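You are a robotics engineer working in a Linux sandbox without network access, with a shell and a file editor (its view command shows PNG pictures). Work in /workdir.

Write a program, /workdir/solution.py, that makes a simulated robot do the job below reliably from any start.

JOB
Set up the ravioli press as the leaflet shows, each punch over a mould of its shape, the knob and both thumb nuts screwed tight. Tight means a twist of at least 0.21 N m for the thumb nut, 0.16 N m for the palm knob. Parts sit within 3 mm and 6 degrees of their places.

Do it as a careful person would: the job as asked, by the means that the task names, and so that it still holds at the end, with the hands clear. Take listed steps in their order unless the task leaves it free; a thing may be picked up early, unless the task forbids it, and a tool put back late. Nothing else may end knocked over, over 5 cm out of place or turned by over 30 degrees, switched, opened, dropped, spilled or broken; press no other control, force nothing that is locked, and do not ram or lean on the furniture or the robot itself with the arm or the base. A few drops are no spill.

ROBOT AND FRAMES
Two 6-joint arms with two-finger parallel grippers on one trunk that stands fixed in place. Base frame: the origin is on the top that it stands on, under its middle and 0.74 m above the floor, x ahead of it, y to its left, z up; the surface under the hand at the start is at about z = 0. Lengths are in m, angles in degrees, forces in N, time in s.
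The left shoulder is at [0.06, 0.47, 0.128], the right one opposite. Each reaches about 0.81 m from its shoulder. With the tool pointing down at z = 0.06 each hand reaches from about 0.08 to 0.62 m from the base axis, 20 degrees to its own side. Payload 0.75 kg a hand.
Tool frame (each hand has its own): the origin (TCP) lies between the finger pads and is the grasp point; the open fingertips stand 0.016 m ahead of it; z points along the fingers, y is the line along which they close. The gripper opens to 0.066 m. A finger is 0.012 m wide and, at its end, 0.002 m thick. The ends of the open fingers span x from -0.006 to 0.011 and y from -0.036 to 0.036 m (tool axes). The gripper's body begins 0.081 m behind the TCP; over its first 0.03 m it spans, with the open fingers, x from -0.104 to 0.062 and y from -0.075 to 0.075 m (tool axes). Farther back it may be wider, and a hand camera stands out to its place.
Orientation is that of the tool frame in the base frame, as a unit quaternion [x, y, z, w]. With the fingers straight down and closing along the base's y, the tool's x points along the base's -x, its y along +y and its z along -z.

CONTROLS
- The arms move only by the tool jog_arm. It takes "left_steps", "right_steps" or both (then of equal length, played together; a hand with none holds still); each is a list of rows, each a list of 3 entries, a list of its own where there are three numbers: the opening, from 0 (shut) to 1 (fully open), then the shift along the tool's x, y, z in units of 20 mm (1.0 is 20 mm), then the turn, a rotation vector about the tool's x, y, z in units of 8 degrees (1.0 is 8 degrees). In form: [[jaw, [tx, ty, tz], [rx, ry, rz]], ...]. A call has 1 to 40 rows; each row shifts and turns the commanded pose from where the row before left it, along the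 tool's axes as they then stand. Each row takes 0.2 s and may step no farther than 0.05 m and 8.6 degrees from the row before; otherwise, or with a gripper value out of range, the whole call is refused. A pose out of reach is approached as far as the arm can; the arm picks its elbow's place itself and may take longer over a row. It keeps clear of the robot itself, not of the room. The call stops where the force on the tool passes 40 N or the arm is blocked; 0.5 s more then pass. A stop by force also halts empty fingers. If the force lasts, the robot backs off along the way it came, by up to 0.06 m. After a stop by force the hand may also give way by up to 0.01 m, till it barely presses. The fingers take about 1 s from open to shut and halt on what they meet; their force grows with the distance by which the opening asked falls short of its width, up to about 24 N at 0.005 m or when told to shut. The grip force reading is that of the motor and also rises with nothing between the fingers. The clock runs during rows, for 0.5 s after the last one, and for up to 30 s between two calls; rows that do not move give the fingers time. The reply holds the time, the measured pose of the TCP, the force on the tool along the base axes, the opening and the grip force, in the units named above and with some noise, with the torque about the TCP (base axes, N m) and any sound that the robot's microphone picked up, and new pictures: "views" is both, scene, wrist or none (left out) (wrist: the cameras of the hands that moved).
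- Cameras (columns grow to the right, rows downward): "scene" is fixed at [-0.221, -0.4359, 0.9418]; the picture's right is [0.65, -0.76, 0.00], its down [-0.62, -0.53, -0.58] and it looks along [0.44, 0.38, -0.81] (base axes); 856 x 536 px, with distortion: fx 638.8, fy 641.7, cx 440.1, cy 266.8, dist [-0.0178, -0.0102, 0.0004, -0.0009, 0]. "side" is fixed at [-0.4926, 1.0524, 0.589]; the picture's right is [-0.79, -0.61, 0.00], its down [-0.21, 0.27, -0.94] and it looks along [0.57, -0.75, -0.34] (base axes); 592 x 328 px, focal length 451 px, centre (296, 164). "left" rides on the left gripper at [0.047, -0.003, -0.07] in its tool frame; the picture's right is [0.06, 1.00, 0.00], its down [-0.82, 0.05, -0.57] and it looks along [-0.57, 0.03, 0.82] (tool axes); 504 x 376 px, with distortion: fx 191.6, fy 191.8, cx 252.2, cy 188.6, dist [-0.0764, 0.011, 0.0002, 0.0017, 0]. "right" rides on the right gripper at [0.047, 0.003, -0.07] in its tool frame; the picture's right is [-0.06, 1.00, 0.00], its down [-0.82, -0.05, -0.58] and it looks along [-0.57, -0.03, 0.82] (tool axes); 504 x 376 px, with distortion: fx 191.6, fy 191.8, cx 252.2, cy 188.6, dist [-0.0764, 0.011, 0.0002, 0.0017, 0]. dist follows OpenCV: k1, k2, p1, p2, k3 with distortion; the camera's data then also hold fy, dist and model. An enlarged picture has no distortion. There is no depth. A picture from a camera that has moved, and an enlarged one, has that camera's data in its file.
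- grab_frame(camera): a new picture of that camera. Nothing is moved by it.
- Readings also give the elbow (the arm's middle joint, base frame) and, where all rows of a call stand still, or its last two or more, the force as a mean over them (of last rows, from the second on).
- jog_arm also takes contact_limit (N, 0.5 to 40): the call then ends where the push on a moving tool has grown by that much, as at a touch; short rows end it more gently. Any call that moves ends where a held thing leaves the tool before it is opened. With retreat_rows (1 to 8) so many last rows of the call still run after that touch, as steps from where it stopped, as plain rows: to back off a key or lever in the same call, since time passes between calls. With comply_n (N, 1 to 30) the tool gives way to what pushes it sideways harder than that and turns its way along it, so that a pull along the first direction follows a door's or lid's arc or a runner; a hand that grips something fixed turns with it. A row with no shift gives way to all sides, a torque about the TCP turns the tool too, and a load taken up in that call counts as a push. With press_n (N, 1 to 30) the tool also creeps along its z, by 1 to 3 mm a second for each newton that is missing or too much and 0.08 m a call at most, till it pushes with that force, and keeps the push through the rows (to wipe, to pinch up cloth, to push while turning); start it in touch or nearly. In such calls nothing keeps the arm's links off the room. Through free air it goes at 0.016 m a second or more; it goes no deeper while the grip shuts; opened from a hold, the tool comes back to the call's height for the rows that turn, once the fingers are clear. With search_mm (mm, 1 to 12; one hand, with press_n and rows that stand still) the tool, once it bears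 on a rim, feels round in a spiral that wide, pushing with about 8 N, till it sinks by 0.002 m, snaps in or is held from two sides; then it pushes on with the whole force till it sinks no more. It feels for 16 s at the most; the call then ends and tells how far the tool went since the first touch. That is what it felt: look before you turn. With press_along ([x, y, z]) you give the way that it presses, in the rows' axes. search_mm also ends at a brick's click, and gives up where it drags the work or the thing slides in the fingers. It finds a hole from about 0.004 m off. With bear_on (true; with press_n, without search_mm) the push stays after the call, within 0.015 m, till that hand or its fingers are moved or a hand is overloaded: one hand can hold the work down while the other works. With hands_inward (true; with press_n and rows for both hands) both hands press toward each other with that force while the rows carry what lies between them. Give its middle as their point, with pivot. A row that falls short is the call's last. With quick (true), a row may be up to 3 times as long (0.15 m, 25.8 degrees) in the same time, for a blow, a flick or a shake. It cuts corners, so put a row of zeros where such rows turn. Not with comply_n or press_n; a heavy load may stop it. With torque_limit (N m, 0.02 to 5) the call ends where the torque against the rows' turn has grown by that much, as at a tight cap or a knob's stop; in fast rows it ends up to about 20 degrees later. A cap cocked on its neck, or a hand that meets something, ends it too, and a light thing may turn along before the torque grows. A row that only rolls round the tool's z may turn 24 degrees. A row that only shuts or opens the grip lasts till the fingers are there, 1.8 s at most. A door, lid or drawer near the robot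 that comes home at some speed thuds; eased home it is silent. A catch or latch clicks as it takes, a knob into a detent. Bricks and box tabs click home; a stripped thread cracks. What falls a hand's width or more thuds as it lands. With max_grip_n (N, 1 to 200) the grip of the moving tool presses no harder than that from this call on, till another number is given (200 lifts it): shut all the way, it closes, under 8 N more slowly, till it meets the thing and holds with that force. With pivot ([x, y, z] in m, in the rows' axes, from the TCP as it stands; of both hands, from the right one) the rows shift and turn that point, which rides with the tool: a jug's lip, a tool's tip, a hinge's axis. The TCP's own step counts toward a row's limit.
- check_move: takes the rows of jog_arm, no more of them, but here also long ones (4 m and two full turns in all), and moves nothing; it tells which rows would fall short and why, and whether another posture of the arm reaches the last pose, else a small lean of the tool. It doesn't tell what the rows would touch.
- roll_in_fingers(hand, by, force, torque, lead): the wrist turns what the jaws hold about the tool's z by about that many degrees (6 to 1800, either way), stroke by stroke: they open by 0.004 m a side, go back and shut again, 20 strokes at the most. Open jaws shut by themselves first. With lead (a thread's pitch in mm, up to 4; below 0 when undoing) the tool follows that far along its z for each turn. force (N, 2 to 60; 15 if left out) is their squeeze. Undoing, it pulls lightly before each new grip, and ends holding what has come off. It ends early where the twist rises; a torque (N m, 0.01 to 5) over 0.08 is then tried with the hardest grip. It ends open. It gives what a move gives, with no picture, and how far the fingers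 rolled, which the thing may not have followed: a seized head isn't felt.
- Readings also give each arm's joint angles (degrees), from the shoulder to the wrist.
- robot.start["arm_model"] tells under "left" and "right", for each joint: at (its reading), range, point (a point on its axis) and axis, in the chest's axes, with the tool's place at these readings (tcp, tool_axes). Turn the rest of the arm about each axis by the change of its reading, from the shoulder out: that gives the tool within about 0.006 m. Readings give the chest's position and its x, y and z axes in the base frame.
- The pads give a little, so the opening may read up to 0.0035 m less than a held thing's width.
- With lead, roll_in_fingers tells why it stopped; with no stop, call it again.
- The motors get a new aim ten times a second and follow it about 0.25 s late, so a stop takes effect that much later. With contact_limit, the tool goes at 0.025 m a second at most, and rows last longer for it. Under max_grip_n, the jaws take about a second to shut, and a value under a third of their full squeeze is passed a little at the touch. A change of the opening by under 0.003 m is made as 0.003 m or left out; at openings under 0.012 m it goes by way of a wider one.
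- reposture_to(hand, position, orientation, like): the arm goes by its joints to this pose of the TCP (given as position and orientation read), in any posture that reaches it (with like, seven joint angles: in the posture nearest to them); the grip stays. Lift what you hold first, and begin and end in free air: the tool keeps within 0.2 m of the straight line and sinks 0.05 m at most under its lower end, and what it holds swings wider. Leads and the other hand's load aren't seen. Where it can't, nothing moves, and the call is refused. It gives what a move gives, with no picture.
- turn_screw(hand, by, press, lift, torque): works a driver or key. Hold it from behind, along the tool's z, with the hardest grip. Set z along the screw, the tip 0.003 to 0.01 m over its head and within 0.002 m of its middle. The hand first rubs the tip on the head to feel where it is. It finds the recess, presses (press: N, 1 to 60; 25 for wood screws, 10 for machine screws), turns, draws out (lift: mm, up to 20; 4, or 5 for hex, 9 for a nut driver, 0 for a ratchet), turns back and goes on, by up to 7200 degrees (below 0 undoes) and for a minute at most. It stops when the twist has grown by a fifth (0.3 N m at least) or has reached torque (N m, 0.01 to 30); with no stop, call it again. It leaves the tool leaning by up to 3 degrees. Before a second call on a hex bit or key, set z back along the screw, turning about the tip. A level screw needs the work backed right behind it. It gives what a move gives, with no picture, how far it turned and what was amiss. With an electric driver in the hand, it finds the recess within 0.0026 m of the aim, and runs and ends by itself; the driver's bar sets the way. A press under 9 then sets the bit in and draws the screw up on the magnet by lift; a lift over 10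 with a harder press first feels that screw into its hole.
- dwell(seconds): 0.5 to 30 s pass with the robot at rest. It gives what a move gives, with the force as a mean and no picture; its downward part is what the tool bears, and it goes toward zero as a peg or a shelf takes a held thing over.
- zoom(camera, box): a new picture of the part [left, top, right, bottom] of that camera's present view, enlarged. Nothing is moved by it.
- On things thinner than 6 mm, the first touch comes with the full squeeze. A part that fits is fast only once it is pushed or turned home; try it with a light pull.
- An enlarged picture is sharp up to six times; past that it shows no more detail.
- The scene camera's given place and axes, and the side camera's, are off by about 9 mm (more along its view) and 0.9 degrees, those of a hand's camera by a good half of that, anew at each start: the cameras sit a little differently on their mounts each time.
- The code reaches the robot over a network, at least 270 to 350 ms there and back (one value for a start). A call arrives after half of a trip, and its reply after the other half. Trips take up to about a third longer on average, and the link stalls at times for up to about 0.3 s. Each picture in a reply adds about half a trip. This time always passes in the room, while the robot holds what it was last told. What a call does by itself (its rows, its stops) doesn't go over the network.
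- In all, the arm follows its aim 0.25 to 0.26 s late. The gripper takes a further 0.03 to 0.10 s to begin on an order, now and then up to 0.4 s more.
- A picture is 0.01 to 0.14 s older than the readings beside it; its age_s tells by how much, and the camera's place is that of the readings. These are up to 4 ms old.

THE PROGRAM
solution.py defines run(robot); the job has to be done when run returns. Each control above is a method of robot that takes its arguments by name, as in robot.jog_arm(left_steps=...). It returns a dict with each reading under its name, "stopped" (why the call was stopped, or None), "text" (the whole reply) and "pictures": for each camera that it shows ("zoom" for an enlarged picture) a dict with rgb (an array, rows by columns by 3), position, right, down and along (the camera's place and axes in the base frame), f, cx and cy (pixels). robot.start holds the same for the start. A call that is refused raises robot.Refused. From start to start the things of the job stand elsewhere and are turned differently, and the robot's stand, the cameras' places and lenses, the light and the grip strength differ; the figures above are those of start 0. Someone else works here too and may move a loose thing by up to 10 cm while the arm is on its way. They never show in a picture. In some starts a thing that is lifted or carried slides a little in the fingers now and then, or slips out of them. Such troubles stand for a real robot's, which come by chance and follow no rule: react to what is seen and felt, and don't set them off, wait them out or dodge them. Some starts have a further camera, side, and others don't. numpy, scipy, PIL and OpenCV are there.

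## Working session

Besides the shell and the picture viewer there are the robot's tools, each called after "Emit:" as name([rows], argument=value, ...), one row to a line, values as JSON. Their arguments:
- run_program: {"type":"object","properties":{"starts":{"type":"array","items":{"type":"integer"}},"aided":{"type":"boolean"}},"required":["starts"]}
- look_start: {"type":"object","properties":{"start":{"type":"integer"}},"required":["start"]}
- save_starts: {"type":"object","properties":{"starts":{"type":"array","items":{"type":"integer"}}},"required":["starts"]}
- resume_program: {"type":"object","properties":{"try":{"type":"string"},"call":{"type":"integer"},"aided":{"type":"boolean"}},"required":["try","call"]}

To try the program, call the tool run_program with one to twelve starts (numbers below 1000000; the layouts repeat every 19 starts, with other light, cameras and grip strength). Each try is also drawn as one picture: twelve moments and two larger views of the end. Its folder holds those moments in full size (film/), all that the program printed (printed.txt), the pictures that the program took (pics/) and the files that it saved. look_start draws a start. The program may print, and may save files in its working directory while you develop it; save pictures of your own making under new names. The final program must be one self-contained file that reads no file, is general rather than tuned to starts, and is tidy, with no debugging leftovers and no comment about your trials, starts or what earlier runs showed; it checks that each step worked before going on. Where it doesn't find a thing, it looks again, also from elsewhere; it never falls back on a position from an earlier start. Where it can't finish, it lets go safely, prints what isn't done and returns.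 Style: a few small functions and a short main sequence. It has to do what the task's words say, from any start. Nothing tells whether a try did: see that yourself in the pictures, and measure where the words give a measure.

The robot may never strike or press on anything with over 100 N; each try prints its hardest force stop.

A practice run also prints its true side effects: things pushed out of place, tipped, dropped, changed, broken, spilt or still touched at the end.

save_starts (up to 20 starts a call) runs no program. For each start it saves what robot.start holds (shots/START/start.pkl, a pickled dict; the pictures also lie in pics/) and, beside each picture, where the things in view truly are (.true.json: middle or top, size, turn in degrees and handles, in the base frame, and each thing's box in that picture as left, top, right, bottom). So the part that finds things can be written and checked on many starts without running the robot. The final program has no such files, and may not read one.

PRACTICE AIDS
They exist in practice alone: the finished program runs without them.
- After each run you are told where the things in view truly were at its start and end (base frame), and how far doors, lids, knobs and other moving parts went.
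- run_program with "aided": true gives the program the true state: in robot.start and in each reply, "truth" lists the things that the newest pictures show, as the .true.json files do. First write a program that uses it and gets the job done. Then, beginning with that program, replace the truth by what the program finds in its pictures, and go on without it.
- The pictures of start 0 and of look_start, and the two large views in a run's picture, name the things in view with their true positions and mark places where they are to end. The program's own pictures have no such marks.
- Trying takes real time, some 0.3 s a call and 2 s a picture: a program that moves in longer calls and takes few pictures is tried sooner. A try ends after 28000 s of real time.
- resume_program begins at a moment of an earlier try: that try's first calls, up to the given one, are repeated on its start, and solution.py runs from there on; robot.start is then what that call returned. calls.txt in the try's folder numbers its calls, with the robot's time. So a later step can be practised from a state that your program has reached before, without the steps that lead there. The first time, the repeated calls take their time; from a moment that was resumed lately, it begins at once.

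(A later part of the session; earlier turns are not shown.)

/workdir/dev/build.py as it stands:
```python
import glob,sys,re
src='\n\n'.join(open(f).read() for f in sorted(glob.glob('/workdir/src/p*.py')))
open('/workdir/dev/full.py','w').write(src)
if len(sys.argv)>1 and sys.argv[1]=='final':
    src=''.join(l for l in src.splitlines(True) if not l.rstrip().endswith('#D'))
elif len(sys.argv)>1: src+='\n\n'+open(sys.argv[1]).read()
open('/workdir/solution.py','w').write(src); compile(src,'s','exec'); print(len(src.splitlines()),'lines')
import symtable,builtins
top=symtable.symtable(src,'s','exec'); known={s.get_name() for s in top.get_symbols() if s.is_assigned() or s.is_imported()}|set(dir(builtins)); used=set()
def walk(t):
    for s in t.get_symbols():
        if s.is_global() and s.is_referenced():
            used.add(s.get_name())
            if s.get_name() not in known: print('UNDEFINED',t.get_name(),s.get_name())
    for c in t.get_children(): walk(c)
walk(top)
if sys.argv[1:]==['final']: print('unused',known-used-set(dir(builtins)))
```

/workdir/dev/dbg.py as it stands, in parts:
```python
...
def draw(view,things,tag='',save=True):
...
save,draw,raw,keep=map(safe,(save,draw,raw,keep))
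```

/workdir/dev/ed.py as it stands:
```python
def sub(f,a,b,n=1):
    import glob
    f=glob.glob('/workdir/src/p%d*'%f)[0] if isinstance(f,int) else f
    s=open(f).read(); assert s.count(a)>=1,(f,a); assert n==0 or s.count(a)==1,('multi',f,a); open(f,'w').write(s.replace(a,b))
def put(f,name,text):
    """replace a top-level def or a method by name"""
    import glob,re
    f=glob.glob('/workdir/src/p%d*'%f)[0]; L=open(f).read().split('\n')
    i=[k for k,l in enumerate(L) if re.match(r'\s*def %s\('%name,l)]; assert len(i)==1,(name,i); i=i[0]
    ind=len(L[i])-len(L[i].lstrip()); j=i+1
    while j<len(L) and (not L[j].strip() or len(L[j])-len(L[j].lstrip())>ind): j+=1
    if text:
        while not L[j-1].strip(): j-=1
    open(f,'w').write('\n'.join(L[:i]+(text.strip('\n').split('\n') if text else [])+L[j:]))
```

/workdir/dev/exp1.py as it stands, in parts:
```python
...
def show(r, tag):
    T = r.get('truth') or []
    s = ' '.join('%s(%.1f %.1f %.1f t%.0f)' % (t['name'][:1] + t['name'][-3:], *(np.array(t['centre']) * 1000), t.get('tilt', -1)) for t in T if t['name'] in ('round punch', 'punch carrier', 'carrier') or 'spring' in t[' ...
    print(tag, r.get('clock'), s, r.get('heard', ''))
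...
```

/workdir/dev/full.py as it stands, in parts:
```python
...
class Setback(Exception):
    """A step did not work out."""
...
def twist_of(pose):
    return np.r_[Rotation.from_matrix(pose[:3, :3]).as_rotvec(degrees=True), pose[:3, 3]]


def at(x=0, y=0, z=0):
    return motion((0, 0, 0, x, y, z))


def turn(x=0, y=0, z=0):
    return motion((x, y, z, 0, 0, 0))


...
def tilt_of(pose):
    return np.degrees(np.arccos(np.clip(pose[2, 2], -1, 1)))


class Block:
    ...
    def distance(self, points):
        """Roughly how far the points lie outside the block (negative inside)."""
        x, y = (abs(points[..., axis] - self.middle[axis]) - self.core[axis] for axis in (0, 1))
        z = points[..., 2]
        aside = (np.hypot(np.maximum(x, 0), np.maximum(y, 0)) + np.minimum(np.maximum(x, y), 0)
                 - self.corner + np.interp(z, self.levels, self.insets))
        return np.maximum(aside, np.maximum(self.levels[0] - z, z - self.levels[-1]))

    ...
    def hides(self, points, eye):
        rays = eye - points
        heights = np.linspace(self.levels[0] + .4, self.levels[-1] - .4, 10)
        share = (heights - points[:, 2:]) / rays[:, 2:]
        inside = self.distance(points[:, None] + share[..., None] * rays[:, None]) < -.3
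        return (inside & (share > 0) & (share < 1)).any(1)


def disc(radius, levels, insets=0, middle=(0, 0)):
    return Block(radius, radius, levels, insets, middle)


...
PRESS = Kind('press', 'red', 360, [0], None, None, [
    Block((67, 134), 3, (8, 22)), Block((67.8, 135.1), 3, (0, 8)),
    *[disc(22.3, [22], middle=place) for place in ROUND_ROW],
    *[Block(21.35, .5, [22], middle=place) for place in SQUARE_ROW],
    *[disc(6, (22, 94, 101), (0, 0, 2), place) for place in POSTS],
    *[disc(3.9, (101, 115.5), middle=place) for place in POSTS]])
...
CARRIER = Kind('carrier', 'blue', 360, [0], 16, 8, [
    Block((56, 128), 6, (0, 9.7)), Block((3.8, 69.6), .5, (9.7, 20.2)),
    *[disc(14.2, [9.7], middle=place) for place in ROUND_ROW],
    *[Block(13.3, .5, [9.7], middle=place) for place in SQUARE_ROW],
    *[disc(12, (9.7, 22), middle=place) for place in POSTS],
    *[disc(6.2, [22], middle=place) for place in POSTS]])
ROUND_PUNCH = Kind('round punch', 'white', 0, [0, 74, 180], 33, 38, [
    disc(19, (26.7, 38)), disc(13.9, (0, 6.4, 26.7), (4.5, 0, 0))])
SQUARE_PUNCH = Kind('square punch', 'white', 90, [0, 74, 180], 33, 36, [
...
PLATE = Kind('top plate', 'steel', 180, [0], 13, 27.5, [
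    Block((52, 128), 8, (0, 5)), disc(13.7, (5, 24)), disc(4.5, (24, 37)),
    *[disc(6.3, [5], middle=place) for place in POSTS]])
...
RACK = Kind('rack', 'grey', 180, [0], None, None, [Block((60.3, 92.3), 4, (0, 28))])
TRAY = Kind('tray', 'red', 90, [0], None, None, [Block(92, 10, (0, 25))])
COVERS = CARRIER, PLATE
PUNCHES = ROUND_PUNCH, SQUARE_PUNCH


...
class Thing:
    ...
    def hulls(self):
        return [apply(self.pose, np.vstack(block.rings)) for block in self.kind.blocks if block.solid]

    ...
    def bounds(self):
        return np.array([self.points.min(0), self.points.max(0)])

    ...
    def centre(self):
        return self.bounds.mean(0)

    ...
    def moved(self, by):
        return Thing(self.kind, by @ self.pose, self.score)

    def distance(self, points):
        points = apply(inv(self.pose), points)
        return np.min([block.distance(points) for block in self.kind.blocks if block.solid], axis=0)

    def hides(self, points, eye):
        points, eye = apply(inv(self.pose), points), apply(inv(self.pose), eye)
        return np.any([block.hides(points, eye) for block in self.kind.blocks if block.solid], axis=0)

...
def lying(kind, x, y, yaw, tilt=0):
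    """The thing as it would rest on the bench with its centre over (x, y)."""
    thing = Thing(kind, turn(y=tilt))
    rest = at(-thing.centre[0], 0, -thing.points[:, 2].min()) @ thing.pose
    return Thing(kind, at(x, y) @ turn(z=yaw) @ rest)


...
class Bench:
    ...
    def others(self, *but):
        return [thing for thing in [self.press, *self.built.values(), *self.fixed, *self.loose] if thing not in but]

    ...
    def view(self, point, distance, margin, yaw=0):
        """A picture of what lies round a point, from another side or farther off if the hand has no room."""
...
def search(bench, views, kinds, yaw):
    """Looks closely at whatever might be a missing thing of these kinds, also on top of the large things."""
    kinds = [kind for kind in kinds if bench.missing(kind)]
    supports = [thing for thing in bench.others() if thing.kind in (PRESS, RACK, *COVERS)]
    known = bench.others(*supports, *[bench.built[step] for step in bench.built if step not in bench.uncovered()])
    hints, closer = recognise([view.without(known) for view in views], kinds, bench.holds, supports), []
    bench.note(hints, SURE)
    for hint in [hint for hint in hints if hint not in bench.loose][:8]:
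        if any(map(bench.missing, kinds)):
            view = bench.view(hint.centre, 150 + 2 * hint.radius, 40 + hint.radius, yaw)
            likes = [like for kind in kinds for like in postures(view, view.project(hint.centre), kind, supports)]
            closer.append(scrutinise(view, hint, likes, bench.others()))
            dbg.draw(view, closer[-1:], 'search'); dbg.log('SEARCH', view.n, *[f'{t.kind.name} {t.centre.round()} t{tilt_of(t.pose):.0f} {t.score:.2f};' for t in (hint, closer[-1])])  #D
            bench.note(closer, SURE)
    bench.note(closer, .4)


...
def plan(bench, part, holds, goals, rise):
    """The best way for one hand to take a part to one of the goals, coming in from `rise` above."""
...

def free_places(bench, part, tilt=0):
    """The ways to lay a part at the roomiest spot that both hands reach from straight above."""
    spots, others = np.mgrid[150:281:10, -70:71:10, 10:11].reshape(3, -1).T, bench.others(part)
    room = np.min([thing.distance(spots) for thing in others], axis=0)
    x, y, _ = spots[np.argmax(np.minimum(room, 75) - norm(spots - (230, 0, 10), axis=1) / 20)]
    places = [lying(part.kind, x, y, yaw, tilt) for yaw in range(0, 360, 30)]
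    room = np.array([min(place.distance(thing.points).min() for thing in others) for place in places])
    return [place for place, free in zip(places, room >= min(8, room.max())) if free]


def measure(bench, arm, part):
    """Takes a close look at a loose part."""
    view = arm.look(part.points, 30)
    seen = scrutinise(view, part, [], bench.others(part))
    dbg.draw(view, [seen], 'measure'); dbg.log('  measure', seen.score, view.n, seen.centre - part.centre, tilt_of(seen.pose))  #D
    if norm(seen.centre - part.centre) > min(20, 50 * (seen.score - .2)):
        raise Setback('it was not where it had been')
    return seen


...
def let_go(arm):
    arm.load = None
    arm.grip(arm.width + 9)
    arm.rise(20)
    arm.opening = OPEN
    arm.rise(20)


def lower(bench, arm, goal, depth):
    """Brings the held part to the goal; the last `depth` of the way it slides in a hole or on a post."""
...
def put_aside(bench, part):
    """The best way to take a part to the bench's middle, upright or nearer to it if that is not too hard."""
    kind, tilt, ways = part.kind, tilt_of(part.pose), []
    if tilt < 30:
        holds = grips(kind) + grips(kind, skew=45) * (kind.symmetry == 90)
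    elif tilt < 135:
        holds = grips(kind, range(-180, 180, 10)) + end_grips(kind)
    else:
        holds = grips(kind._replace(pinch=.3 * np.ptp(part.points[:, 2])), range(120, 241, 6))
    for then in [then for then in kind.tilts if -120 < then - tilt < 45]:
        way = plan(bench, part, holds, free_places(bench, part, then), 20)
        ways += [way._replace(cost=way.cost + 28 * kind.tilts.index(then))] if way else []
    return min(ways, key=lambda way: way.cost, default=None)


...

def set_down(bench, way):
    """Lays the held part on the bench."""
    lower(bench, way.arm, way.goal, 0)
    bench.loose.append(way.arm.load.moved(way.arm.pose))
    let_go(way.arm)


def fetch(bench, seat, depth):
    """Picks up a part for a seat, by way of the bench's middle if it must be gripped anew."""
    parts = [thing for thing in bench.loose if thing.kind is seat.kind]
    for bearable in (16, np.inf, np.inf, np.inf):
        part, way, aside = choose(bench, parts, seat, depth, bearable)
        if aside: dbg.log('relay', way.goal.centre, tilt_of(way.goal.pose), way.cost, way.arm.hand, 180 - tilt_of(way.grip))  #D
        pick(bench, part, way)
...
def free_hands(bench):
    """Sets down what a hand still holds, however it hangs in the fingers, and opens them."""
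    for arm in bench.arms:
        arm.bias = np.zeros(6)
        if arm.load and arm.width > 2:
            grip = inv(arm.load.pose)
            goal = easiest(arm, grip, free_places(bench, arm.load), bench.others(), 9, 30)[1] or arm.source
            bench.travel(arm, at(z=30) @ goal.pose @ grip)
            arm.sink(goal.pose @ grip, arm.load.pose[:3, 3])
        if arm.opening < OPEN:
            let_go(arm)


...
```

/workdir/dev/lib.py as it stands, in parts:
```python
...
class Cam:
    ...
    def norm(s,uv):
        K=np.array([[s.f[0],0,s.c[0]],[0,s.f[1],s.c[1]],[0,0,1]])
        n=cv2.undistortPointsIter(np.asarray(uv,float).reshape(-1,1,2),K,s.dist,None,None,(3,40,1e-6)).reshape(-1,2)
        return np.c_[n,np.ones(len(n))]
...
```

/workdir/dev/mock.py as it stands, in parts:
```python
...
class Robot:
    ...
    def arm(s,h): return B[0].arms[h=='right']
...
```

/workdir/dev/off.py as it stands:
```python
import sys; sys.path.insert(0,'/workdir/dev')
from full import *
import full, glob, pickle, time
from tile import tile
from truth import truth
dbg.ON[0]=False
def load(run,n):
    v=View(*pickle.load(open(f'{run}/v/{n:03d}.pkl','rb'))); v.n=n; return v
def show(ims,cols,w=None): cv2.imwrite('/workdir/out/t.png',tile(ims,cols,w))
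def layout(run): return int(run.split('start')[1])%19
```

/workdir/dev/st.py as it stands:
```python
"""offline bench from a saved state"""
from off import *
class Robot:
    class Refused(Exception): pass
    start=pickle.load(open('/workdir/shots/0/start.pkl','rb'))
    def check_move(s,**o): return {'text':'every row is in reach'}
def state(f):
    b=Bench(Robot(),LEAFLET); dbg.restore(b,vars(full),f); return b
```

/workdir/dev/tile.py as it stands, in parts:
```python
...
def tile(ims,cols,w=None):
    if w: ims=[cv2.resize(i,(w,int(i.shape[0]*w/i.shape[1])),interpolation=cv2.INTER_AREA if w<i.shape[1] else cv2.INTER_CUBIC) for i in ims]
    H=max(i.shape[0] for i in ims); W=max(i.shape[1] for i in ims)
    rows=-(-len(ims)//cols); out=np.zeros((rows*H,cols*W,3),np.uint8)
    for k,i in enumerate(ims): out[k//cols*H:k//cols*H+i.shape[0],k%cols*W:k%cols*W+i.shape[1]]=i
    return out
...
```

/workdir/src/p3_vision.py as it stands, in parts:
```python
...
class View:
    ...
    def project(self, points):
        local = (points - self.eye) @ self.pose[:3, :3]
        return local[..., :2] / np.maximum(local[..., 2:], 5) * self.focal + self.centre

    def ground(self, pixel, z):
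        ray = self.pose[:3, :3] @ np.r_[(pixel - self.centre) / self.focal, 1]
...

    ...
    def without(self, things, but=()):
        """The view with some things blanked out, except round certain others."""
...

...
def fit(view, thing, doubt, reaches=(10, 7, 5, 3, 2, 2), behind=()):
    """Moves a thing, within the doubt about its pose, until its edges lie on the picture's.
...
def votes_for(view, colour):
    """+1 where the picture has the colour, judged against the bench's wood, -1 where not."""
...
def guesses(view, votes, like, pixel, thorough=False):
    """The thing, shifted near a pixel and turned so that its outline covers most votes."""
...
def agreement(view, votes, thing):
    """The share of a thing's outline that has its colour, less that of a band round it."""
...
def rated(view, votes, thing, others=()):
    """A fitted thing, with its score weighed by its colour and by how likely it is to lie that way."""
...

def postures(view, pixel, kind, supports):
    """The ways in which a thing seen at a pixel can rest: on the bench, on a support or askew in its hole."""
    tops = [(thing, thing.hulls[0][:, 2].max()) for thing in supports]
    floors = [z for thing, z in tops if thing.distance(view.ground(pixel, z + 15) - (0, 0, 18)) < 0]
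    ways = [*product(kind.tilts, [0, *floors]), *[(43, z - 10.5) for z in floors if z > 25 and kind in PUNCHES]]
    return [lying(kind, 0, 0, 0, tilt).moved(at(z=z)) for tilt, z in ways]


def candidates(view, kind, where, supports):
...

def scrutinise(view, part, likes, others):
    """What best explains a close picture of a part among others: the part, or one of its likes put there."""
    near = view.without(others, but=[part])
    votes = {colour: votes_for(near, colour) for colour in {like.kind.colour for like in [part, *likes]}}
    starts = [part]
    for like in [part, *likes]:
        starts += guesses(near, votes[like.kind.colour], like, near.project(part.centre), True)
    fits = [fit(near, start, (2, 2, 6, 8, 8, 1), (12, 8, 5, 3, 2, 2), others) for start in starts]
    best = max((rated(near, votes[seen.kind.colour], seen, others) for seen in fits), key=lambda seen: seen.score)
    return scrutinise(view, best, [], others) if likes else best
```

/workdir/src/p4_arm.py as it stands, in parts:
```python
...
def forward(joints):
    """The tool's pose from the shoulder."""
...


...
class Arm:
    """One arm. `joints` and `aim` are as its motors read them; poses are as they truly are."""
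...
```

```bash
cd /workdir && python - <<'EOF'
import sys; sys.path.insert(0,'dev')
from ed import *
sub(2,"disc(19, (26.7, 38)), disc(13.9, (0, 6.4, 26.7), (4.5, 0, 0))])","disc(19, (26.7, 38)), disc(13.8, (0, 2, 5, 9, 26.7), (8, 4, 1.4, 0, 0))])")
put(3,'scrutinise','''
def best_fit(view, part, starts, doubt, others):
    """What best explains a close picture of a part among others."""
    near = view.without(others, but=[part])
    votes = {colour: votes_for(near, colour) for colour in {start.kind.colour for start in starts}}
    fits = [fit(near, start, doubt, (12, 8, 5, 3, 2, 2), others) for start in starts]
    return max((rated(near, votes[seen.kind.colour], seen, others) for seen in fits), key=lambda seen: seen.score)


def locate(view, part, others, likes=()):
    """Where a part lies exactly, or else one of its likes."""
    near, starts = view.without(others, but=[part]), [part]
    for like in [part, *likes]:
        starts += guesses(near, votes_for(near, like.kind.colour), like, near.project(part.centre), True)
    return best_fit(view, part, starts, (2, 2, 6, 8, 8, 1), others)


def identify(view, hint, kinds, others):
    """What lies at a hint and how, be it propped up on something."""
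    supports = [other for other in others if other.kind in SUPPORTS]
    likes = [like for kind in kinds for like in postures(view, view.project(hint.centre), kind, supports)]
    level = locate(view, locate(view, hint, others, likes), others)
    nearer = (view.eye - level.centre) / norm(view.eye - level.centre) * level.radius / 7
    starts = [level.moved(at(*level.centre + nearer * lift) @ turn(x, y) @ at(*-level.centre))
              for x, y, lift in product((0, -12, 12), (0, -12, 12), (0, 1, 2))]
    propped = best_fit(view, level, starts, (8, 8, 8, 8, 8, 4), others)
    return propped if propped.score > level.score + .12 and propped.bounds[0, 2] > -3 else level
''')
put(3,'postures','''
def postures(view, pixel, kind, supports):
    """The ways in which a thing seen at a pixel can rest: on the bench, on a support or dipped into its holes."""
    tops = [(thing, thing.hulls[0][:, 2].max()) for thing in supports]
    floors = [z for thing, z in tops if thing.distance(view.ground(pixel, z + 15) - (0, 0, 18)) < 0]
    dipped = [(tilt, z - dip) for z in floors for tilt, dip in ((43, 9), (90, 5)) if z > 25 and kind in PUNCHES]
    return [lying(kind, 0, 0, 0, tilt).moved(at(z=z)) for tilt, z in [*product(kind.tilts, [0, *floors]), *dipped]]
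''')
sub(2,"COVERS = CARRIER, PLATE\n","COVERS = CARRIER, PLATE\nSUPPORTS = PRESS, RACK, CARRIER, PLATE\n")
sub(5,"thing.kind in (PRESS, RACK, *COVERS)]","thing.kind in SUPPORTS]")
sub(5,"""            view = bench.view(hint.centre, 150 + 2 * hint.radius, 40 + hint.radius, yaw)
            likes = [like for kind in kinds for like in postures(view, view.project(hint.centre), kind, supports)]
            closer.append(scrutinise(view, hint, likes, bench.others()))
""","""            view = bench.view(hint.centre, 150 + 2 * hint.radius, 40 + hint.radius, yaw)
            closer.append(identify(view, hint, kinds, bench.others()))
""")
sub(6,"scrutinise(view, part, [], bench.others(part))","locate(view, part, bench.others(part))")
EOF
python dev/build.py; grep SEARCH runs/027_start154/log.txt | grep carrier | head -4; grep -o "found [0-9]*" runs/027_start154/log.txt | tr '\n' ' '
cd dev; cat > t2.py <<'EOF'
"""re-run identify on all logged SEARCH views of a run"""
from st import *
import re
K={k.name:k for k in vars(full).values() if isinstance(k,Kind)}
def cases(R):
    S=sorted(int(f.split('/')[-1][:-4]) for f in glob.glob(R+'/s/*'))
    for l in open(R+'/log.txt'):
        m=re.match(r'\[(\d+) \d+s\] SEARCH (\d+) ([a-z ]+) \[([^\]]*)\] t(\d+) ([\d.]+); ([a-z ]+) \[([^\]]*)\] t(\d+) ([\d.]+)',l)
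        if m and [s for s in S if s>=int(m[1])]:
            yield int(m[2]),min(s for s in S if s>=int(m[1])),K[m[3]],np.array(m[4].split(),float),int(m[5]),float(m[6]),m[7],int(m[9]),float(m[10])
def redo(R,c):
    n,s,k,p,t,sc,*old=c; b=state(R+'/s/%d.pkl'%s); b.loose=[x for x in b.loose if norm(x.centre-p)>25 or x.kind in SUPPORTS and x.kind is not k]
    h=lying(k,*p[:2],0,t); h=h.moved(at(z=p[2]-h.centre[2])); v=load(R,n); t0=time.time()
    f=identify(v,h,[k],b.others()); return v,f,'%s %d %s %s t%d %.2f | t%d %.2f -> %s t%.0f %.2f %.0fs'%(R[-7:],n,k.name,p,t,sc,*old[1:],f.centre.round(),tilt_of(f.pose),f.score,time.time()-t0)
if __name__=='__main__':
    R='/workdir/runs/'+sys.argv[1]; ims=[]
    for c in cases(R):
        if str(c[0]) in sys.argv[2:]: v,f,s=redo(R,c); print(s); ims.append(dbg.draw(v,[f],save=False))
    show(ims,4,380)
EOF
python t2.py 027_start155 293 321 348 373 410 440 467 491
```

```text
1323 lines
[726 742s] SEARCH 125 carrier [152. -63.  11.] t4 0.48; carrier [147. -70.  11.] t4 0.39;
[884 913s] SEARCH 164 carrier [153. -71.  11.] t3 0.41; carrier [156. -72.  12.] t1 0.32;
[1041 1079s] SEARCH 202 carrier [151. -66.  11.] t1 0.34; carrier [150. -71.  11.] t1 0.38;
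[1190 1233s] SEARCH 240 carrier [153. -64.  11.] t3 0.51; carrier [154. -64.  10.] t9 0.43;
found 15 found 41 found 109 found 148 found 186 found 224 found 262 found 301 found 341 tart155 293 round punch [381.   0. 102.] t72 0.58 | t71 0.33 -> [381.   0.  97.] t92 0.80 2s
tart155 321 round punch [380.  -1. 102.] t73 0.54 | t75 0.29 -> [381.  -0.  97.] t91 0.68 2s
tart155 348 round punch [380.  -4. 102.] t74 0.57 | t74 0.39 -> [381.   1.  95.] t94 0.55 2s
tart155 373 round punch [380.   1. 102.] t73 0.61 | t76 0.33 -> [380.   0.  96.] t90 0.63 3s
tart155 410 round punch [380.  -2. 102.] t74 0.51 | t73 0.42 -> [381.   0.  98.] t91 0.67 3s
tart155 440 round punch [380.   0. 102.] t72 0.57 | t70 0.31 -> [381.   0.  97.] t92 0.82 3s
tart155 467 round punch [381.   0. 102.] t72 0.56 | t69 0.37 -> [381.   0.  97.] t92 0.80 2s
tart155 491 round punch [380.   1. 102.] t73 0.60 | t75 0.39 -> [381.  -0.  95.] t92 0.77 3s
```

```bash
cd /workdir/dev; python t2.py 027_start154 125 164 202 240 278 317 357
```

```text
tart154 125 carrier [152. -63.  11.] t4 0.48 | t4 0.39 -> [154. -70.  32.] t10 0.83 2s
tart154 164 carrier [153. -71.  11.] t3 0.41 | t1 0.32 -> [155. -70.  31.] t10 0.76 2s
tart154 202 carrier [151. -66.  11.] t1 0.34 | t1 0.38 -> [155. -71.  32.] t10 0.86 2s
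tart154 240 carrier [153. -64.  11.] t3 0.51 | t9 0.43 -> [154. -70.  32.] t10 0.81 2s
tart154 278 carrier [157. -71.  10.] t3 0.38 | t7 0.35 -> [154. -70.  32.] t10 0.84 2s
tart154 317 carrier [155. -64.  10.] t3 0.47 | t8 0.35 -> [155. -70.  32.] t10 0.79 2s
tart154 357 carrier [154. -66.  10.] t2 0.43 | t2 0.34 -> [154. -71.  32.] t10 0.84 2s
```

View /workdir/out/t.png

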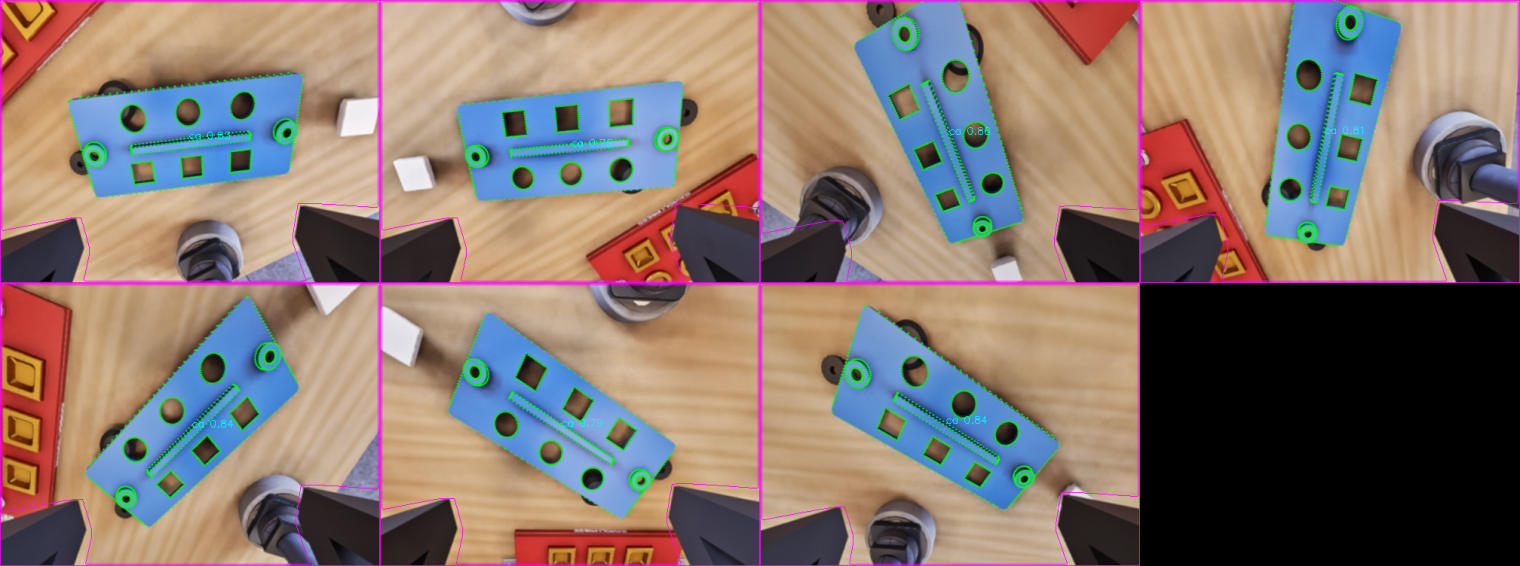

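```bash
cd /workdir/dev; cat > t3.py <<'EOF'
from t2 import *
R='/workdir/runs/'+sys.argv[1]; ims=[]; n=0
for c in list(cases(R))[:130]:
    v,f,s=redo(R,c); n+=1
    if f.score>.38 or c[-1]>.38:
        print(s); im=dbg.draw(v,[f],save=False); cv2.putText(im,str(c[0]),(5,30),0,1,(0,255,255),2); ims.append(im)
print(n); cv2.imwrite('/workdir/out/%s.png'%sys.argv[2],tile(ims[:24],6,250))
EOF
(python t3.py 027_start152 t1 > ../out/a.txt &  python t3.py 027_start169 t2 > ../out/b.txt; wait); cat ../out/a.txt ../out/b.txt | sed 's/round punch/rp/' | tr -s ' '
```

```text
tart152 94 spring [184. -28. 25.] t0 0.61 | t0 0.54 -> [184. -27. 25.] t0 0.57 1s
tart152 181 rp [ 493. -165. 20.] t74 0.55 | t178 0.51 -> [ 488. -163. 20.] t179 0.67 1s
tart152 216 rp [ 487. -163. 19.] t180 0.59 | t179 0.52 -> [ 488. -163. 20.] t179 0.69 1s
tart152 222 rp [ 401. -264. 20.] t77 0.23 | t75 0.11 -> [ 400. -269. 20.] t75 0.40 2s
tart152 245 rp [ 488. -163. 19.] t179 0.52 | t178 0.50 -> [ 488. -163. 20.] t180 0.69 1s
tart152 295 rp [ 493. -164. 20.] t74 0.59 | t178 0.52 -> [ 488. -163. 20.] t180 0.74 1s
tart152 324 rp [ 487. -163. 19.] t179 0.56 | t179 0.50 -> [ 488. -163. 20.] t179 0.68 1s
tart152 353 rp [ 488. -163. 19.] t180 0.53 | t178 0.48 -> [ 487. -163. 20.] t180 0.64 1s
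72
tart169 131 rp [473. -89. 19.] t179 0.49 | t177 0.49 -> [473. -89. 21.] t180 0.71 1s
tart169 182 rp [473. -89. 19.] t179 0.50 | t179 0.51 -> [473. -89. 21.] t180 0.73 1s
tart169 188 rp [ 439. -232. 20.] t74 0.23 | t75 0.16 -> [ 428. -230. 20.] t75 0.43 2s
tart169 233 rp [472. -90. 19.] t0 0.50 | t178 0.51 -> [473. -89. 21.] t180 0.73 1s
tart169 262 rp [474. -89. 19.] t179 0.48 | t177 0.51 -> [473. -89. 21.] t180 0.75 1s
tart169 269 rp [456. -84. 95.] t43 0.23 | t178 0.52 -> [ 445. -101. 95.] t43 0.14 1s
tart169 291 rp [470. -92. 19.] t1 0.51 | t178 0.55 -> [473. -89. 21.] t180 0.75 1s
tart169 320 rp [473. -89. 19.] t179 0.47 | t179 0.47 -> [473. -89. 20.] t179 0.62 1s
tart169 345 rp [470. -92. 19.] t1 0.54 | t177 0.49 -> [473. -89. 21.] t180 0.72 1s
tart169 347 rp [ 486. -339. 19.] t0 0.32 | t1 0.11 -> [ 486. -339. 20.] t76 0.48 1s
tart169 396 rp [473. -89. 19.] t179 0.48 | t179 0.51 -> [473. -89. 21.] t180 0.75 1s
tart169 402 rp [ 439. -232. 20.] t74 0.22 | t75 0.26 -> [ 436. -230. 20.] t75 0.44 2s
tart169 403 rp [456. -86. 95.] t43 0.21 | t179 0.52 -> [462. -93. 95.] t43 0.32 1s
tart169 425 rp [466. -95. 19.] t1 0.40 | t179 0.49 -> [473. -89. 20.] t178 0.62 1s
tart169 453 rp [471. -90. 19.] t0 0.56 | t180 0.46 -> [473. -89. 21.] t180 0.69 1s
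tart169 482 rp [473. -89. 19.] t179 0.50 | t177 0.52 -> [473. -89. 21.] t180 0.75 1s
tart169 485 rp [ 486. -339. 19.] t0 0.28 | t76 0.29 -> [ 486. -340. 19.] t76 0.49 1s
tart169 511 rp [473. -89. 19.] t179 0.51 | t178 0.54 -> [473. -89. 21.] t180 0.75 1s
94
```

```bash
cd /workdir && python - <<'EOF'
import sys; sys.path.insert(0,'dev')
from ed import *
put(3,'rated','''
def rules_out(other, thing, eye):
    """Whether a thing cannot be seen where it seems to be, for another. A punch may stand in the rack."""
    if other.kind is not RACK:
        return other.hides(thing.centre[None], eye)[0]
    top = np.array([[*thing.centre[:2], thing.bounds[1, 2] - thing.radius / 4]])
    return other.hides(top, eye)[0] or other.distance(thing.centre) < 0 and tilt_of(thing.pose) > 20


def rated(view, votes, thing, others=()):
    """A fitted thing, with its score weighed by its colour and by how likely it is to lie that way."""
    unlikely = tilt_of(thing.pose) > (135 if thing.kind in PUNCHES else 45)
    weight = max(0, agreement(view, votes, thing)) ** .5 * (.8 if unlikely else 1)
    possible = not any(rules_out(other, thing, view.eye) for other in others)
    return Thing(thing.kind, thing.pose, thing.score * weight * possible)
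''')
put(6,'free_places','''
def free_places(bench, part, tilt=0):
    """The ways to lay a part down: a large one where it lay, a small one where both hands have most room."""
    spots, others = np.mgrid[150:281:10, -70:71:10, 10:11].reshape(3, -1).T, bench.others(part)
    room = np.min([thing.distance(spots) for thing in others], axis=0)
    roomiest = spots[np.argmax(np.minimum(room, 75) - norm(spots - (230, 0, 10), axis=1) / 20)]
    x, y, _ = part.centre if part.kind in COVERS else roomiest
    places = [lying(part.kind, x, y, twist_of(part.pose)[2] + yaw, tilt) for yaw in range(0, 360, 30)]
    room = np.array([min(place.distance(thing.points).min() for thing in others) for place in places])
    return [place for place, free in zip(places, room >= min(8, room.max())) if free]
''')
sub(6,"""        way = plan(bench, part, holds, free_places(bench, part, then), 20)
""","""        places = free_places(bench, part, then)
        futile = then > max(0, tilt - 45) and norm(places[0].centre - part.centre) < 50
        way = not futile and plan(bench, part, holds, places, 20)
""")
put(6,'set_down','''
def set_down(bench, way):
    """Lays the held part on the bench and looks how it has come to rest."""
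    lower(bench, way.arm, way.goal, 0)
    part = way.arm.load.moved(way.arm.pose)
    let_go(way.arm)
    view = bench.view(part.centre, 150 + 2 * part.radius, 40 + part.radius)
    seen = identify(view, part, [part.kind], bench.others())
    dbg.draw(view, [seen], 'down'); dbg.log('  down', view.n, seen.score, seen.centre - part.centre, tilt_of(seen.pose))  #D
    if seen.score < .4:
        raise Setback('it did not stay where it was put')
    bench.loose.append(seen)
''')
sub(7,"free_places(bench, arm.load)","free_places(bench, arm.source)")
EOF
cat > dev/drop.py <<'EOF'
import os
_rng = np.random.default_rng(int(os.getcwd().split('start')[1])); _due = [None]; _count = {}
_pick, _play = pick, Arm.play
P_DROP = {'round mould': .25, 'square mould': .25, 'spring': .5, 'carrier': .5, 'round punch': .25, 'square punch': .25, 'top plate': .6, 'thumb nut': .5, 'knob': .8}
def pick(bench, part, way):
    _due[0] = None
    if _rng.random() < P_DROP[part.kind.name] and not _count.get(part.kind.name):
        _due[0] = int(_rng.integers(2))
    _pick(bench, part, way)
def play(self, path, rest=0, **options):
    if self.load and _due[0] is not None:
        if _due[0] == 0:
            _due[0] = None; _count[self.load.kind.name] = 1
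            pts = [self.aim, *path]; s = np.r_[0, np.cumsum([norm((forward(a) - forward(b))[:3, 3]) for a, b in zip(pts, pts[1:])])]
            cut = s[-1] * _rng.uniform(.5 if s[-1] < 70 else .1, .95); k = np.searchsorted(s, cut)
            _play(self, pts[1:k] + [pts[k - 1] + (pts[k] - pts[k - 1]) * (cut - s[k - 1]) / (s[k] - s[k - 1])])
            dbg.log('!!DROP', self.load.kind.name, self.load.moved(self.pose).centre)
            self.opening = self.width + 8
            _play(self, [self.aim + _rng.normal(0, 1, 6) * (1, 0, 0, 3, 3, 0) - (0, 1.5, 0, 0, 0, 0)], 1)
            self.load = None
            raise Setback('dropped for practice')
        _due[0] -= 1
    _play(self, path, rest, **options)
Arm.play = play
EOF
python dev/build.py; head -3 dev/states.txt; (cd dev; timeout 550 python mock.py $(head -1 states.txt | awk '{print $NF}') | tail -5); python dev/build.py dev/drop.py
```

```text
1339 lines
runs/023_start114/s/62.pkl
runs/023_start115/s/70.pkl
runs/020_start97/s/59.pkl
1365 lines
Traceback (most recent call last):
  File "/workdir/dev/mock.py", line 31, in <module>
    F.run(Robot()); print('calls',dbg.CALLS[0],'clock',dbg.LAST['clock']); os.system('grep -E "SETBACK|relay|ahead" log.txt | cut -c1-100| head -20')
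    ~~~~~^^^^^^^^^
  File "/workdir/dev/full.py", line 1328, in run
    find_press(bench)
    ~~~~~~~~~~^^^^^^^
  File "/workdir/dev/mock.py", line 29, in find
    def find(b): B.append(b); dbg.restore(b,vars(F),state)
                              ~~~~~~~~~~~^^^^^^^^^^^^^^^^^
  File "/workdir/dev/dbg.py", line 49, in restore
    d=pickle.load(open(f,'rb')); K={k.name:k for k in G.values() if isinstance(k,G['Kind'])}; un=lambda L:[G['Thing'](K[n],p,s) for n,p,s in L]; S=bench.steps
                  ~~~~^^^^^^^^
FileNotFoundError: [Errno 2] No such file or directory: '/workdir/dev/runs/023_start114/s/62.pkl'
```

```bash
cd /workdir/dev; timeout 550 python mock.py /workdir/runs/023_start114/s/62.pkl | tail -8; cd ..; python dev/build.py dev/drop.py
```

```text
[295 7s] ahead square punch [491.72 -71.56  19.08] 1.40 0.79
[295 10s] ahead round punch [ 426.81 -181.63   20.5 ] 42.12 42.12
[295 13s] ahead thumb nut [487.41  60.31   7.95] 17.65 10.37
[295 14s] relay [230.   0.   8.] 0.00 10.37 left 8.00 thumb nut [487.41  60.31   7.95] 0.63
[318 16s] ahead thumb nut [ 264.33 -157.69    7.85] 9.68 9.68
[457 22s] relay [170. -70.  19.] 0.00 23.64 right 50.00
The press is set up.
calls 803 clock 1184.9999999999966
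1365 lines
```

Emit:
run_program(starts=[190,193,197,202])

```text
start 190: the program ran to its end; ended at 5086 s after 2951 calls; force stops 0; side effects: none; picture: runs/032_start190/film.png
truly, at the start (base frame, m): round mould middle [0.262, -0.076, 0.01], turned -132.0 degrees; round punch middle [0.477, -0.188, 0.019], turned -117.0 degrees; round mould middle [0.076, -0.264, 0.01], turned -51.0 degrees; round punch middle [0.424, -0.185, 0.016], turned -11.0 degrees; round mould middle [0.16, -0.27, 0.01], turned 100.0 degrees; round punch middle [0.152, -0.368, 0.019], turned -117.0 degrees; square mould middle [0.145, -0.184, 0.01], turned 97.0 degrees; square punch middle [0.495, -0.08, 0.019], turned -165.0 degrees; square mould middle [0.585, -0.318, 0.01], turned -22.0 degrees; square punch middle [0.528, -0.255, 0.019], turned 3.0 degrees; square mould middle [0.287, -0.392, 0.01], turned 119.0 degrees; square punch middle [0.352, -0.264, 0.019], turned 42.0 degrees; punch carrier middle [0.194, 0.277, 0.011], turned -168.0 degrees; top plate middle [0.514, 0.37, 0.019], turned 88.0 degrees; coil spring middle [0.48, 0.166, 0.025], turned 175.0 degrees; coil spring middle [0.187, -0.031, 0.025], turned 147.0 degrees
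truly, at the end (base frame, m): round mould middle [0.411, -0.062, 0.022], turned -175.0 degrees; round punch middle [0.411, 0.062, 0.075], turned 124.0 degrees; round mould middle [0.41, 0.062, 0.022], turned -81.0 degrees; round punch middle [0.411, 0.0, 0.075], turned -131.0 degrees; round mould middle [0.411, 0.0, 0.022], turned 100.0 degrees; round punch middle [0.411, -0.062, 0.075], turned 56.0 degrees; square mould middle [0.349, 0.062, 0.022], turned 90.0 degrees; square punch middle [0.35, -0.062, 0.075], turned 180.0 degrees; square mould middle [0.349, -0.062, 0.022], turned 90.0 degrees; square punch middle [0.522, -0.049, 0.019], turned -179.0 degrees; square mould middle [0.349, 0.0, 0.022], turned -180.0 degrees; square punch middle [0.35, 0.0, 0.075], turned 0.0 degrees; punch carrier middle [0.38, 0.0, 0.083], turned -90.0 degrees; top plate middle [0.514, 0.37, 0.019], turned 88.0 degrees; coil spring middle [0.379, 0.113, 0.047], turned 66.0 degrees; coil spring middle [0.38, -0.113, 0.047], turned 120.0 degrees
round mould: dropped for practice
spring: dropped for practice
spring: it was not found
spring: it was not found
spring: it did not lie as it had seemed to
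round punch: dropped for practice
round punch: it was not where it had been
round punch: it has swung too far in the fingers
square punch: dropped for practice
square punch: the fingers did not close on it squarely
round punch: it has swung too far in the fingers
square punch: the fingers did not close on it squarely
square punch: the fingers did not close on it squarely
square punch: the fingers did not close on it squarely
square punch: no hand can get at it
square punch: no hand can get at it
square punch: the fingers did not close on it squarely
square punch: it was not where it had been
Stopped, as it was not where it had been. Not done: square punch, top plate, thumb nut, thumb nut, knob

start 193: the program ran to its end; ended at 3659 s after 2139 calls; force stops 0; side effects: none; picture: runs/032_start193/film.png
truly, at the start (base frame, m): round mould middle [0.281, -0.175, 0.01], turned 157.0 degrees; round punch middle [0.365, -0.366, 0.021], turned 113.0 degrees; round mould middle [0.182, -0.089, 0.01], turned 119.0 degrees; round punch middle [0.523, -0.269, 0.019], turned 53.0 degrees; round mould middle [0.279, -0.28, 0.01], turned 52.0 degrees; round punch middle [0.53, -0.37, 0.019], turned -120.0 degrees; square mould middle [0.06, -0.09, 0.01], turned 98.0 degrees; square punch middle [0.217, -0.206, 0.019], turned 83.0 degrees; square mould middle [0.19, -0.325, 0.01], turned 123.0 degrees; square punch middle [0.443, -0.473, 0.019], turned 59.0 degrees; square mould middle [0.098, -0.307, 0.01], turned 175.0 degrees; square punch middle [0.403, -0.153, 0.019], turned 118.0 degrees; punch carrier middle [0.145, 0.297, 0.011], turned 13.0 degrees; top plate middle [0.449, 0.411, 0.019], turned 91.0 degrees; coil spring middle [0.386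, 0.175, 0.025], turned 136.0 degrees; coil spring middle [0.374, 0.234, 0.025], turned -151.0 degrees
truly, at the end (base frame, m): round mould middle [0.361, 0.062, 0.022], turned 170.0 degrees; round punch middle [0.36, -0.001, 0.075], turned 123.0 degrees; round mould middle [0.361, 0.0, 0.022], turned 104.0 degrees; round punch middle [0.361, 0.062, 0.075], turned 178.0 degrees; round mould middle [0.361, -0.062, 0.022], turned 98.0 degrees; round punch middle [0.36, -0.061, 0.075], turned -101.0 degrees; square punch middle [0.181, 0.0, 0.019], turned 90.0 degrees; square mould middle [0.299, -0.062, 0.022], turned -180.0 degrees; square punch middle [0.298, -0.001, 0.075], turned 90.0 degrees; square mould middle [0.298, 0.0, 0.022], turned 180.0 degrees; square punch middle [0.298, -0.062, 0.075], turned 0.0 degrees; punch carrier middle [0.33, 0.0, 0.083], turned -90.0 degrees; top plate middle [0.449, 0.411, 0.019], turned 91.0 degrees; coil spring middle [0.33, 0.113, 0.047], turned 143.0 degrees; coil spring middle [0.33, -0.112, 0.047], turned -155.0 degrees; thumb nut middle [0.434, -0.049, 0.008], turned -101.0 degrees
square mould: dropped for practice
carrier: dropped for practice
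square punch: dropped for practice
round punch: stopped in row 6 (left hand): the held thing left the tool; the commanded pose is now the measured one
square punch: the fingers did not close on it squarely
square punch: it was not where it had been
square punch: the fingers did not close on it squarely
square punch: it was not where it had been
square punch: the fingers did not close on it squarely
square punch: it was not where it had been
square punch: no hand can get at it
square punch: it was not where it had been
Stopped, as it was not where it had been. Not done: square punch, top plate, thumb nut, thumb nut, knob

start 197: the program ran to its end; ended at 2527 s after 1491 calls; force stops 0; side effects: none; picture: runs/032_start197/film.png
truly, at the start (base frame, m): round mould middle [0.144, -0.004, 0.01], turned -108.0 degrees; round punch middle [0.63, -0.394, 0.019], turned -117.0 degrees; round mould middle [0.319, -0.21, 0.01], turned -20.0 degrees; round punch middle [0.18, -0.407, 0.019], turned -13.0 degrees; round mould middle [0.616, -0.258, 0.01], turned 162.0 degrees; round punch middle [0.183, -0.086, 0.019], turned 72.0 degrees; square mould middle [0.094, -0.217, 0.01], turned 46.0 degrees; square punch middle [0.545, -0.245, 0.019], turned 7.0 degrees; square mould middle [0.238, -0.206, 0.01], turned -97.0 degrees; square punch middle [0.292, -0.003, 0.019], turned 67.0 degrees; square mould middle [0.193, -0.306, 0.01], turned 24.0 degrees; square punch middle [0.357, -0.386, 0.019], turned -135.0 degrees; punch carrier middle [0.356, 0.326, 0.011], turned -82.0 degrees; top plate middle [0.511, 0.381, 0.019], turned 95.0 degrees; coil spring middle [0.197, 0.063, 0.025], turned -86.0 degrees; coil spring middle [0.149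, 0.291, 0.025], turned 47.0 degrees
truly, at the end (base frame, m): round mould middle [0.411, -0.062, 0.022], turned -150.0 degrees; round punch middle [0.63, -0.394, 0.019], turned -117.0 degrees; round mould middle [0.411, 0.0, 0.022], turned -5.0 degrees; round punch middle [0.18, -0.407, 0.019], turned -13.0 degrees; round mould middle [0.411, 0.062, 0.022], turned 161.0 degrees; round punch middle [0.183, -0.086, 0.019], turned 72.0 degrees; square mould middle [0.348, 0.001, 0.022], turned 0.0 degrees; square punch middle [0.545, -0.245, 0.019], turned 7.0 degrees; square mould middle [0.349, -0.062, 0.022], turned -90.0 degrees; square punch middle [0.292, -0.003, 0.019], turned 67.0 degrees; square mould middle [0.349, 0.061, 0.022], turned 90.0 degrees; square punch middle [0.357, -0.386, 0.019], turned -135.0 degrees; punch carrier middle [0.356, 0.326, 0.011], turned -82.0 degrees; top plate middle [0.511, 0.381, 0.019], turned 95.0 degrees; coil spring middle [0.379, -0.113, 0.047], turned -118.0 degrees; coil spring middle [0.119, 0.258, 0.01], turned -39.0 degrees
square mould: stopped in row 8 (right hand): the held thing left the tool; the commanded pose is now the measured one
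spring: dropped for practice
spring: it was not found
spring: it was not found
spring: it was not found
spring: it was not found
spring: it was not found
spring: it was not found
spring: it was not found
spring: it was not found
Stopped, as it was not found. Not done: spring, carrier, round punch, round punch, round punch, square punch, square punch, square punch, top plate, thumb nut, thumb nut, knob

start 202: the program ran to its end; ended at 3516 s after 1936 calls; force stops 0; side effects: none; picture: runs/032_start202/film.png
truly, at the start (base frame, m): round mould middle [0.238, -0.005, 0.01], turned 130.0 degrees; round punch middle [0.416, -0.153, 0.019], turned -131.0 degrees; round mould middle [0.158, -0.04, 0.01], turned -175.0 degrees; round punch middle [0.489, -0.014, 0.019], turned 179.0 degrees; round mould middle [0.132, -0.252, 0.01], turned 102.0 degrees; round punch middle [0.606, -0.289, 0.019], turned 127.0 degrees; square mould middle [0.206, -0.168, 0.01], turned 176.0 degrees; square punch middle [0.317, -0.162, 0.019], turned -46.0 degrees; square mould middle [0.279, -0.296, 0.01], turned 93.0 degrees; square punch middle [0.184, -0.405, 0.019], turned -88.0 degrees; square mould middle [0.559, -0.364, 0.01], turned -78.0 degrees; square punch middle [0.282, -0.371, 0.019], turned -24.0 degrees; punch carrier middle [0.163, 0.295, 0.011], turned 1.0 degrees; top plate middle [0.532, 0.318, 0.019], turned -171.0 degrees; coil spring middle [0.193, 0.186, 0.025], turned 158.0 degrees; coil spring middle [0.286, 0.16, 0.025], turned 123.0 degrees
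truly, at the end (base frame, m): round mould middle [0.411, 0.0, 0.022], turned 99.0 degrees; round punch middle [0.411, 0.062, 0.075], turned 150.0 degrees; round mould middle [0.41, -0.062, 0.022], turned 127.0 degrees; round punch middle [0.41, 0.0, 0.075], turned -171.0 degrees; round mould middle [0.411, 0.061, 0.022], turned 73.0 degrees; round punch middle [0.411, -0.062, 0.075], turned -147.0 degrees; square mould middle [0.349, 0.062, 0.022], turned -179.0 degrees; square punch middle [0.349, 0.062, 0.075], turned 0.0 degrees; square mould middle [0.348, -0.062, 0.022], turned -180.0 degrees; square punch middle [0.349, -0.001, 0.075], turned 90.0 degrees; square mould middle [0.349, 0.0, 0.022], turned 0.0 degrees; square punch middle [0.349, -0.062, 0.075], turned -90.0 degrees; punch carrier middle [0.38, 0.0, 0.083], turned -90.0 degrees; top plate middle [0.38, 0.0, 0.113], turned 90.0 degrees; coil spring middle [0.38, 0.114, 0.047], turned 172.0 degrees; coil spring middle [0.38, -0.113, 0.047], turned 94.0 degrees
carrier: dropped for practice
round punch: dropped for practice
top plate: dropped for practice
top plate: stopped in row 8 (left hand): the held thing left the tool; the commanded pose is now the measured one
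thumb nut: dropped for practice
knob: dropped for practice
The press is set up.
```

```bash
cd /workdir; cat > dev/ev.sh <<'EOF'
#!/bin/bash
# events of a run between two calls
python /workdir/dev/sm.py /workdir/runs/$1 $2 $3 'found|settle|travel|SEAT|sink|SEARCH|drift|ahead|NEW|DRAW|STROKE' | sed 's/square punch/sp/g; s/round punch/rp/g; s/square mould/sm/g; s/round mould/rm/g' | cut -c1-110
EOF
chmod +x dev/ev.sh; grep -h "DROP" runs/032_start19[03]/log.txt; dev/ev.sh 032_start193 1100 2200 | head -60
```

```text
[149 159s] !!DROP round mould [ 159.63 -266.93   33.72]
[422 474s] !!DROP spring [469.86 175.81 138.88]
[1171 1382s] !!DROP round punch [ 443.15 -113.04  151.41]
[1772 2059s] !!DROP square punch [433.26 -76.33 147.28]
[224 245s] !!DROP square mould [ 106.22 -307.2    31.88]
[543 627s] !!DROP carrier [152.8  297.74  35.22]
[884 1025s] !!DROP square punch [ 269.19 -110.47  169.2 ]
1106 down 196 0.93 [0.8 -1.3 -0.1] 0.63
1106 plan rp [151.3 -71.1 19.2] 0.63 ((0.93), 'left', 8)
1111 measure 0.82 197 [0.8 -2.6 -0.9] 0.16
1120 grip 36.20 [-0.2 0.0 -0.4 0.6 0.3 0.4 ]
1121 !! jog_arm stopped in row 6 (left hand): the held thing left the tool; the commanded pose is now the meas
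1121 SETBACK rp stopped in row 6 (left hand): the held thing left the tool; the commanded pose is now the meas
1202 SAVED 1202 2034.80 10
1202 plan rp [189.2 0.1 19.0] 0.55 ((0.92), 'left', 8)
1207 measure 0.88 219 [1.0 -0.5 -0.8] 0.17
1214 grip 36.50 [0.0 -1.0 -0.1 -0.5 -0.2 -0.6]
1219 load 220 0.81 [-0.1 -0.3 -0.2 0.6 0.3 -0.0] 36.50
1236 SAVED 1236 2100.30 11
1236 plan rp [152.5 -70.5 19.1] 0.31 ((0.05), 'left', 0)
1242 measure 0.85 223 [1.1 -0.4 -0.9] 0.29
1250 grip 36.50 [-0.2 0.6 -0.3 0.5 -0.4 0.2]
1255 load 224 0.81 [0.2 -0.2 0.2 0.1 0.4 0.3] 36.50
1266 SAVED 1266 2147.60 13
1266 plan sp [449.6 -472.4 19.0] 0.61 ((0.37), 'right', 0)
1271 measure 0.99 227 [0.7 -1.4 -0.7] 0.28
1279 grip 35.00 [-0.1 0.1 -0.1 -0.2 0.5 0.0]
1284 load 228 0.79 [-0.3 -0.0 0.2 0.1 -0.6 -0.2] 35.00
1299 SAVED 1299 2208.10 14
1299 plan sp [117.7 -121.5 19.1] 0.80 ((3.79), 'left', 8)
1304 measure 0.31 231 [-2.7 -0.7 0.1] 1.78
1314 grip 24.80 [-0.3 0.2 -0.4 -1.1 -0.2 -0.9]
1314 SETBACK sp the fingers did not close on it squarely
1429 SAVED 1429 2429.00 14
1429 plan sp [112.1 -127.2 19.2] 2.65 ((5.27), 'left', 8)
1435 measure 0.23 264 [3.6 -3.4 -0.0] 2.53
1435 SETBACK sp it was not where it had been
1520 SAVED 1520 2573.70 14
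1520 plan sp [112.6 -134.0 19.2] 2.25 ((6.72), 'right', 16)
1525 measure 0.27 289 [1.4 2.1 -0.1] 2.34
1533 grip 25.00 [0.3 -0.5 -0.1 0.8 0.2 0.6]
1533 SETBACK sp the fingers did not close on it squarely
1675 SAVED 1675 2847.30 14
1675 plan sp [419.6 523.2 28.2] 4.37 ((0.34), 'left', 0)
1678 measure 0.16 329 [5.1 -5.5 0.0] 4.37
1678 SETBACK sp it was not where it had been
1770 SAVED 1770 3011.60 14
1770 plan sp [110.2 -128.3 19.1] 0.34 ((4.79), 'left', 16)
1773 measure 0.34 354 [1.1 1.5 -0.0] 0.28
1782 grip 23.90 [-0.2 -0.1 0.0 1.2 0.1 -2.7]
1782 SETBACK sp the fingers did not close on it squarely
1902 SAVED 1902 3252.70 14
1902 plan sp [493.6 308.1 37.2] 7.81 ((0.56), 'left', 0)
1905 measure 0.18 387 [-22.0 4.4 0.0] 7.78
1905 SETBACK sp it was not where it had been
2017 SAVED 2017 3445.10 14
2017 plan sp [109.8 -124.3 20.1] 179.48 False
2017 relay [190.0 0.0 19.0] 180.00 60.10 right 180.00
2020 measure 0.39 420 [-0.3 0.8 -0.5] 179.18
2028 grip 25.00 [0.1 -0.1 -0.1 -0.9 -0.5 -0.4 ]
2046 down 421 0.50 [0.5 -2.6 0.4] 178.13
2046 plan sp [191.4 -1.0 20.1] 178.13 False
2046 SETBACK sp no hand can get at it
2130 SAVED 2130 3633.90 14
2130 plan sp [188.7 -8.6 19.4 ] 3.35 ((0.30), 'left', 0)
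2135 measure 0.08 446 [-0.6 1.9 -0.0] 3.32
2135 SETBACK sp it was not where it had been
```

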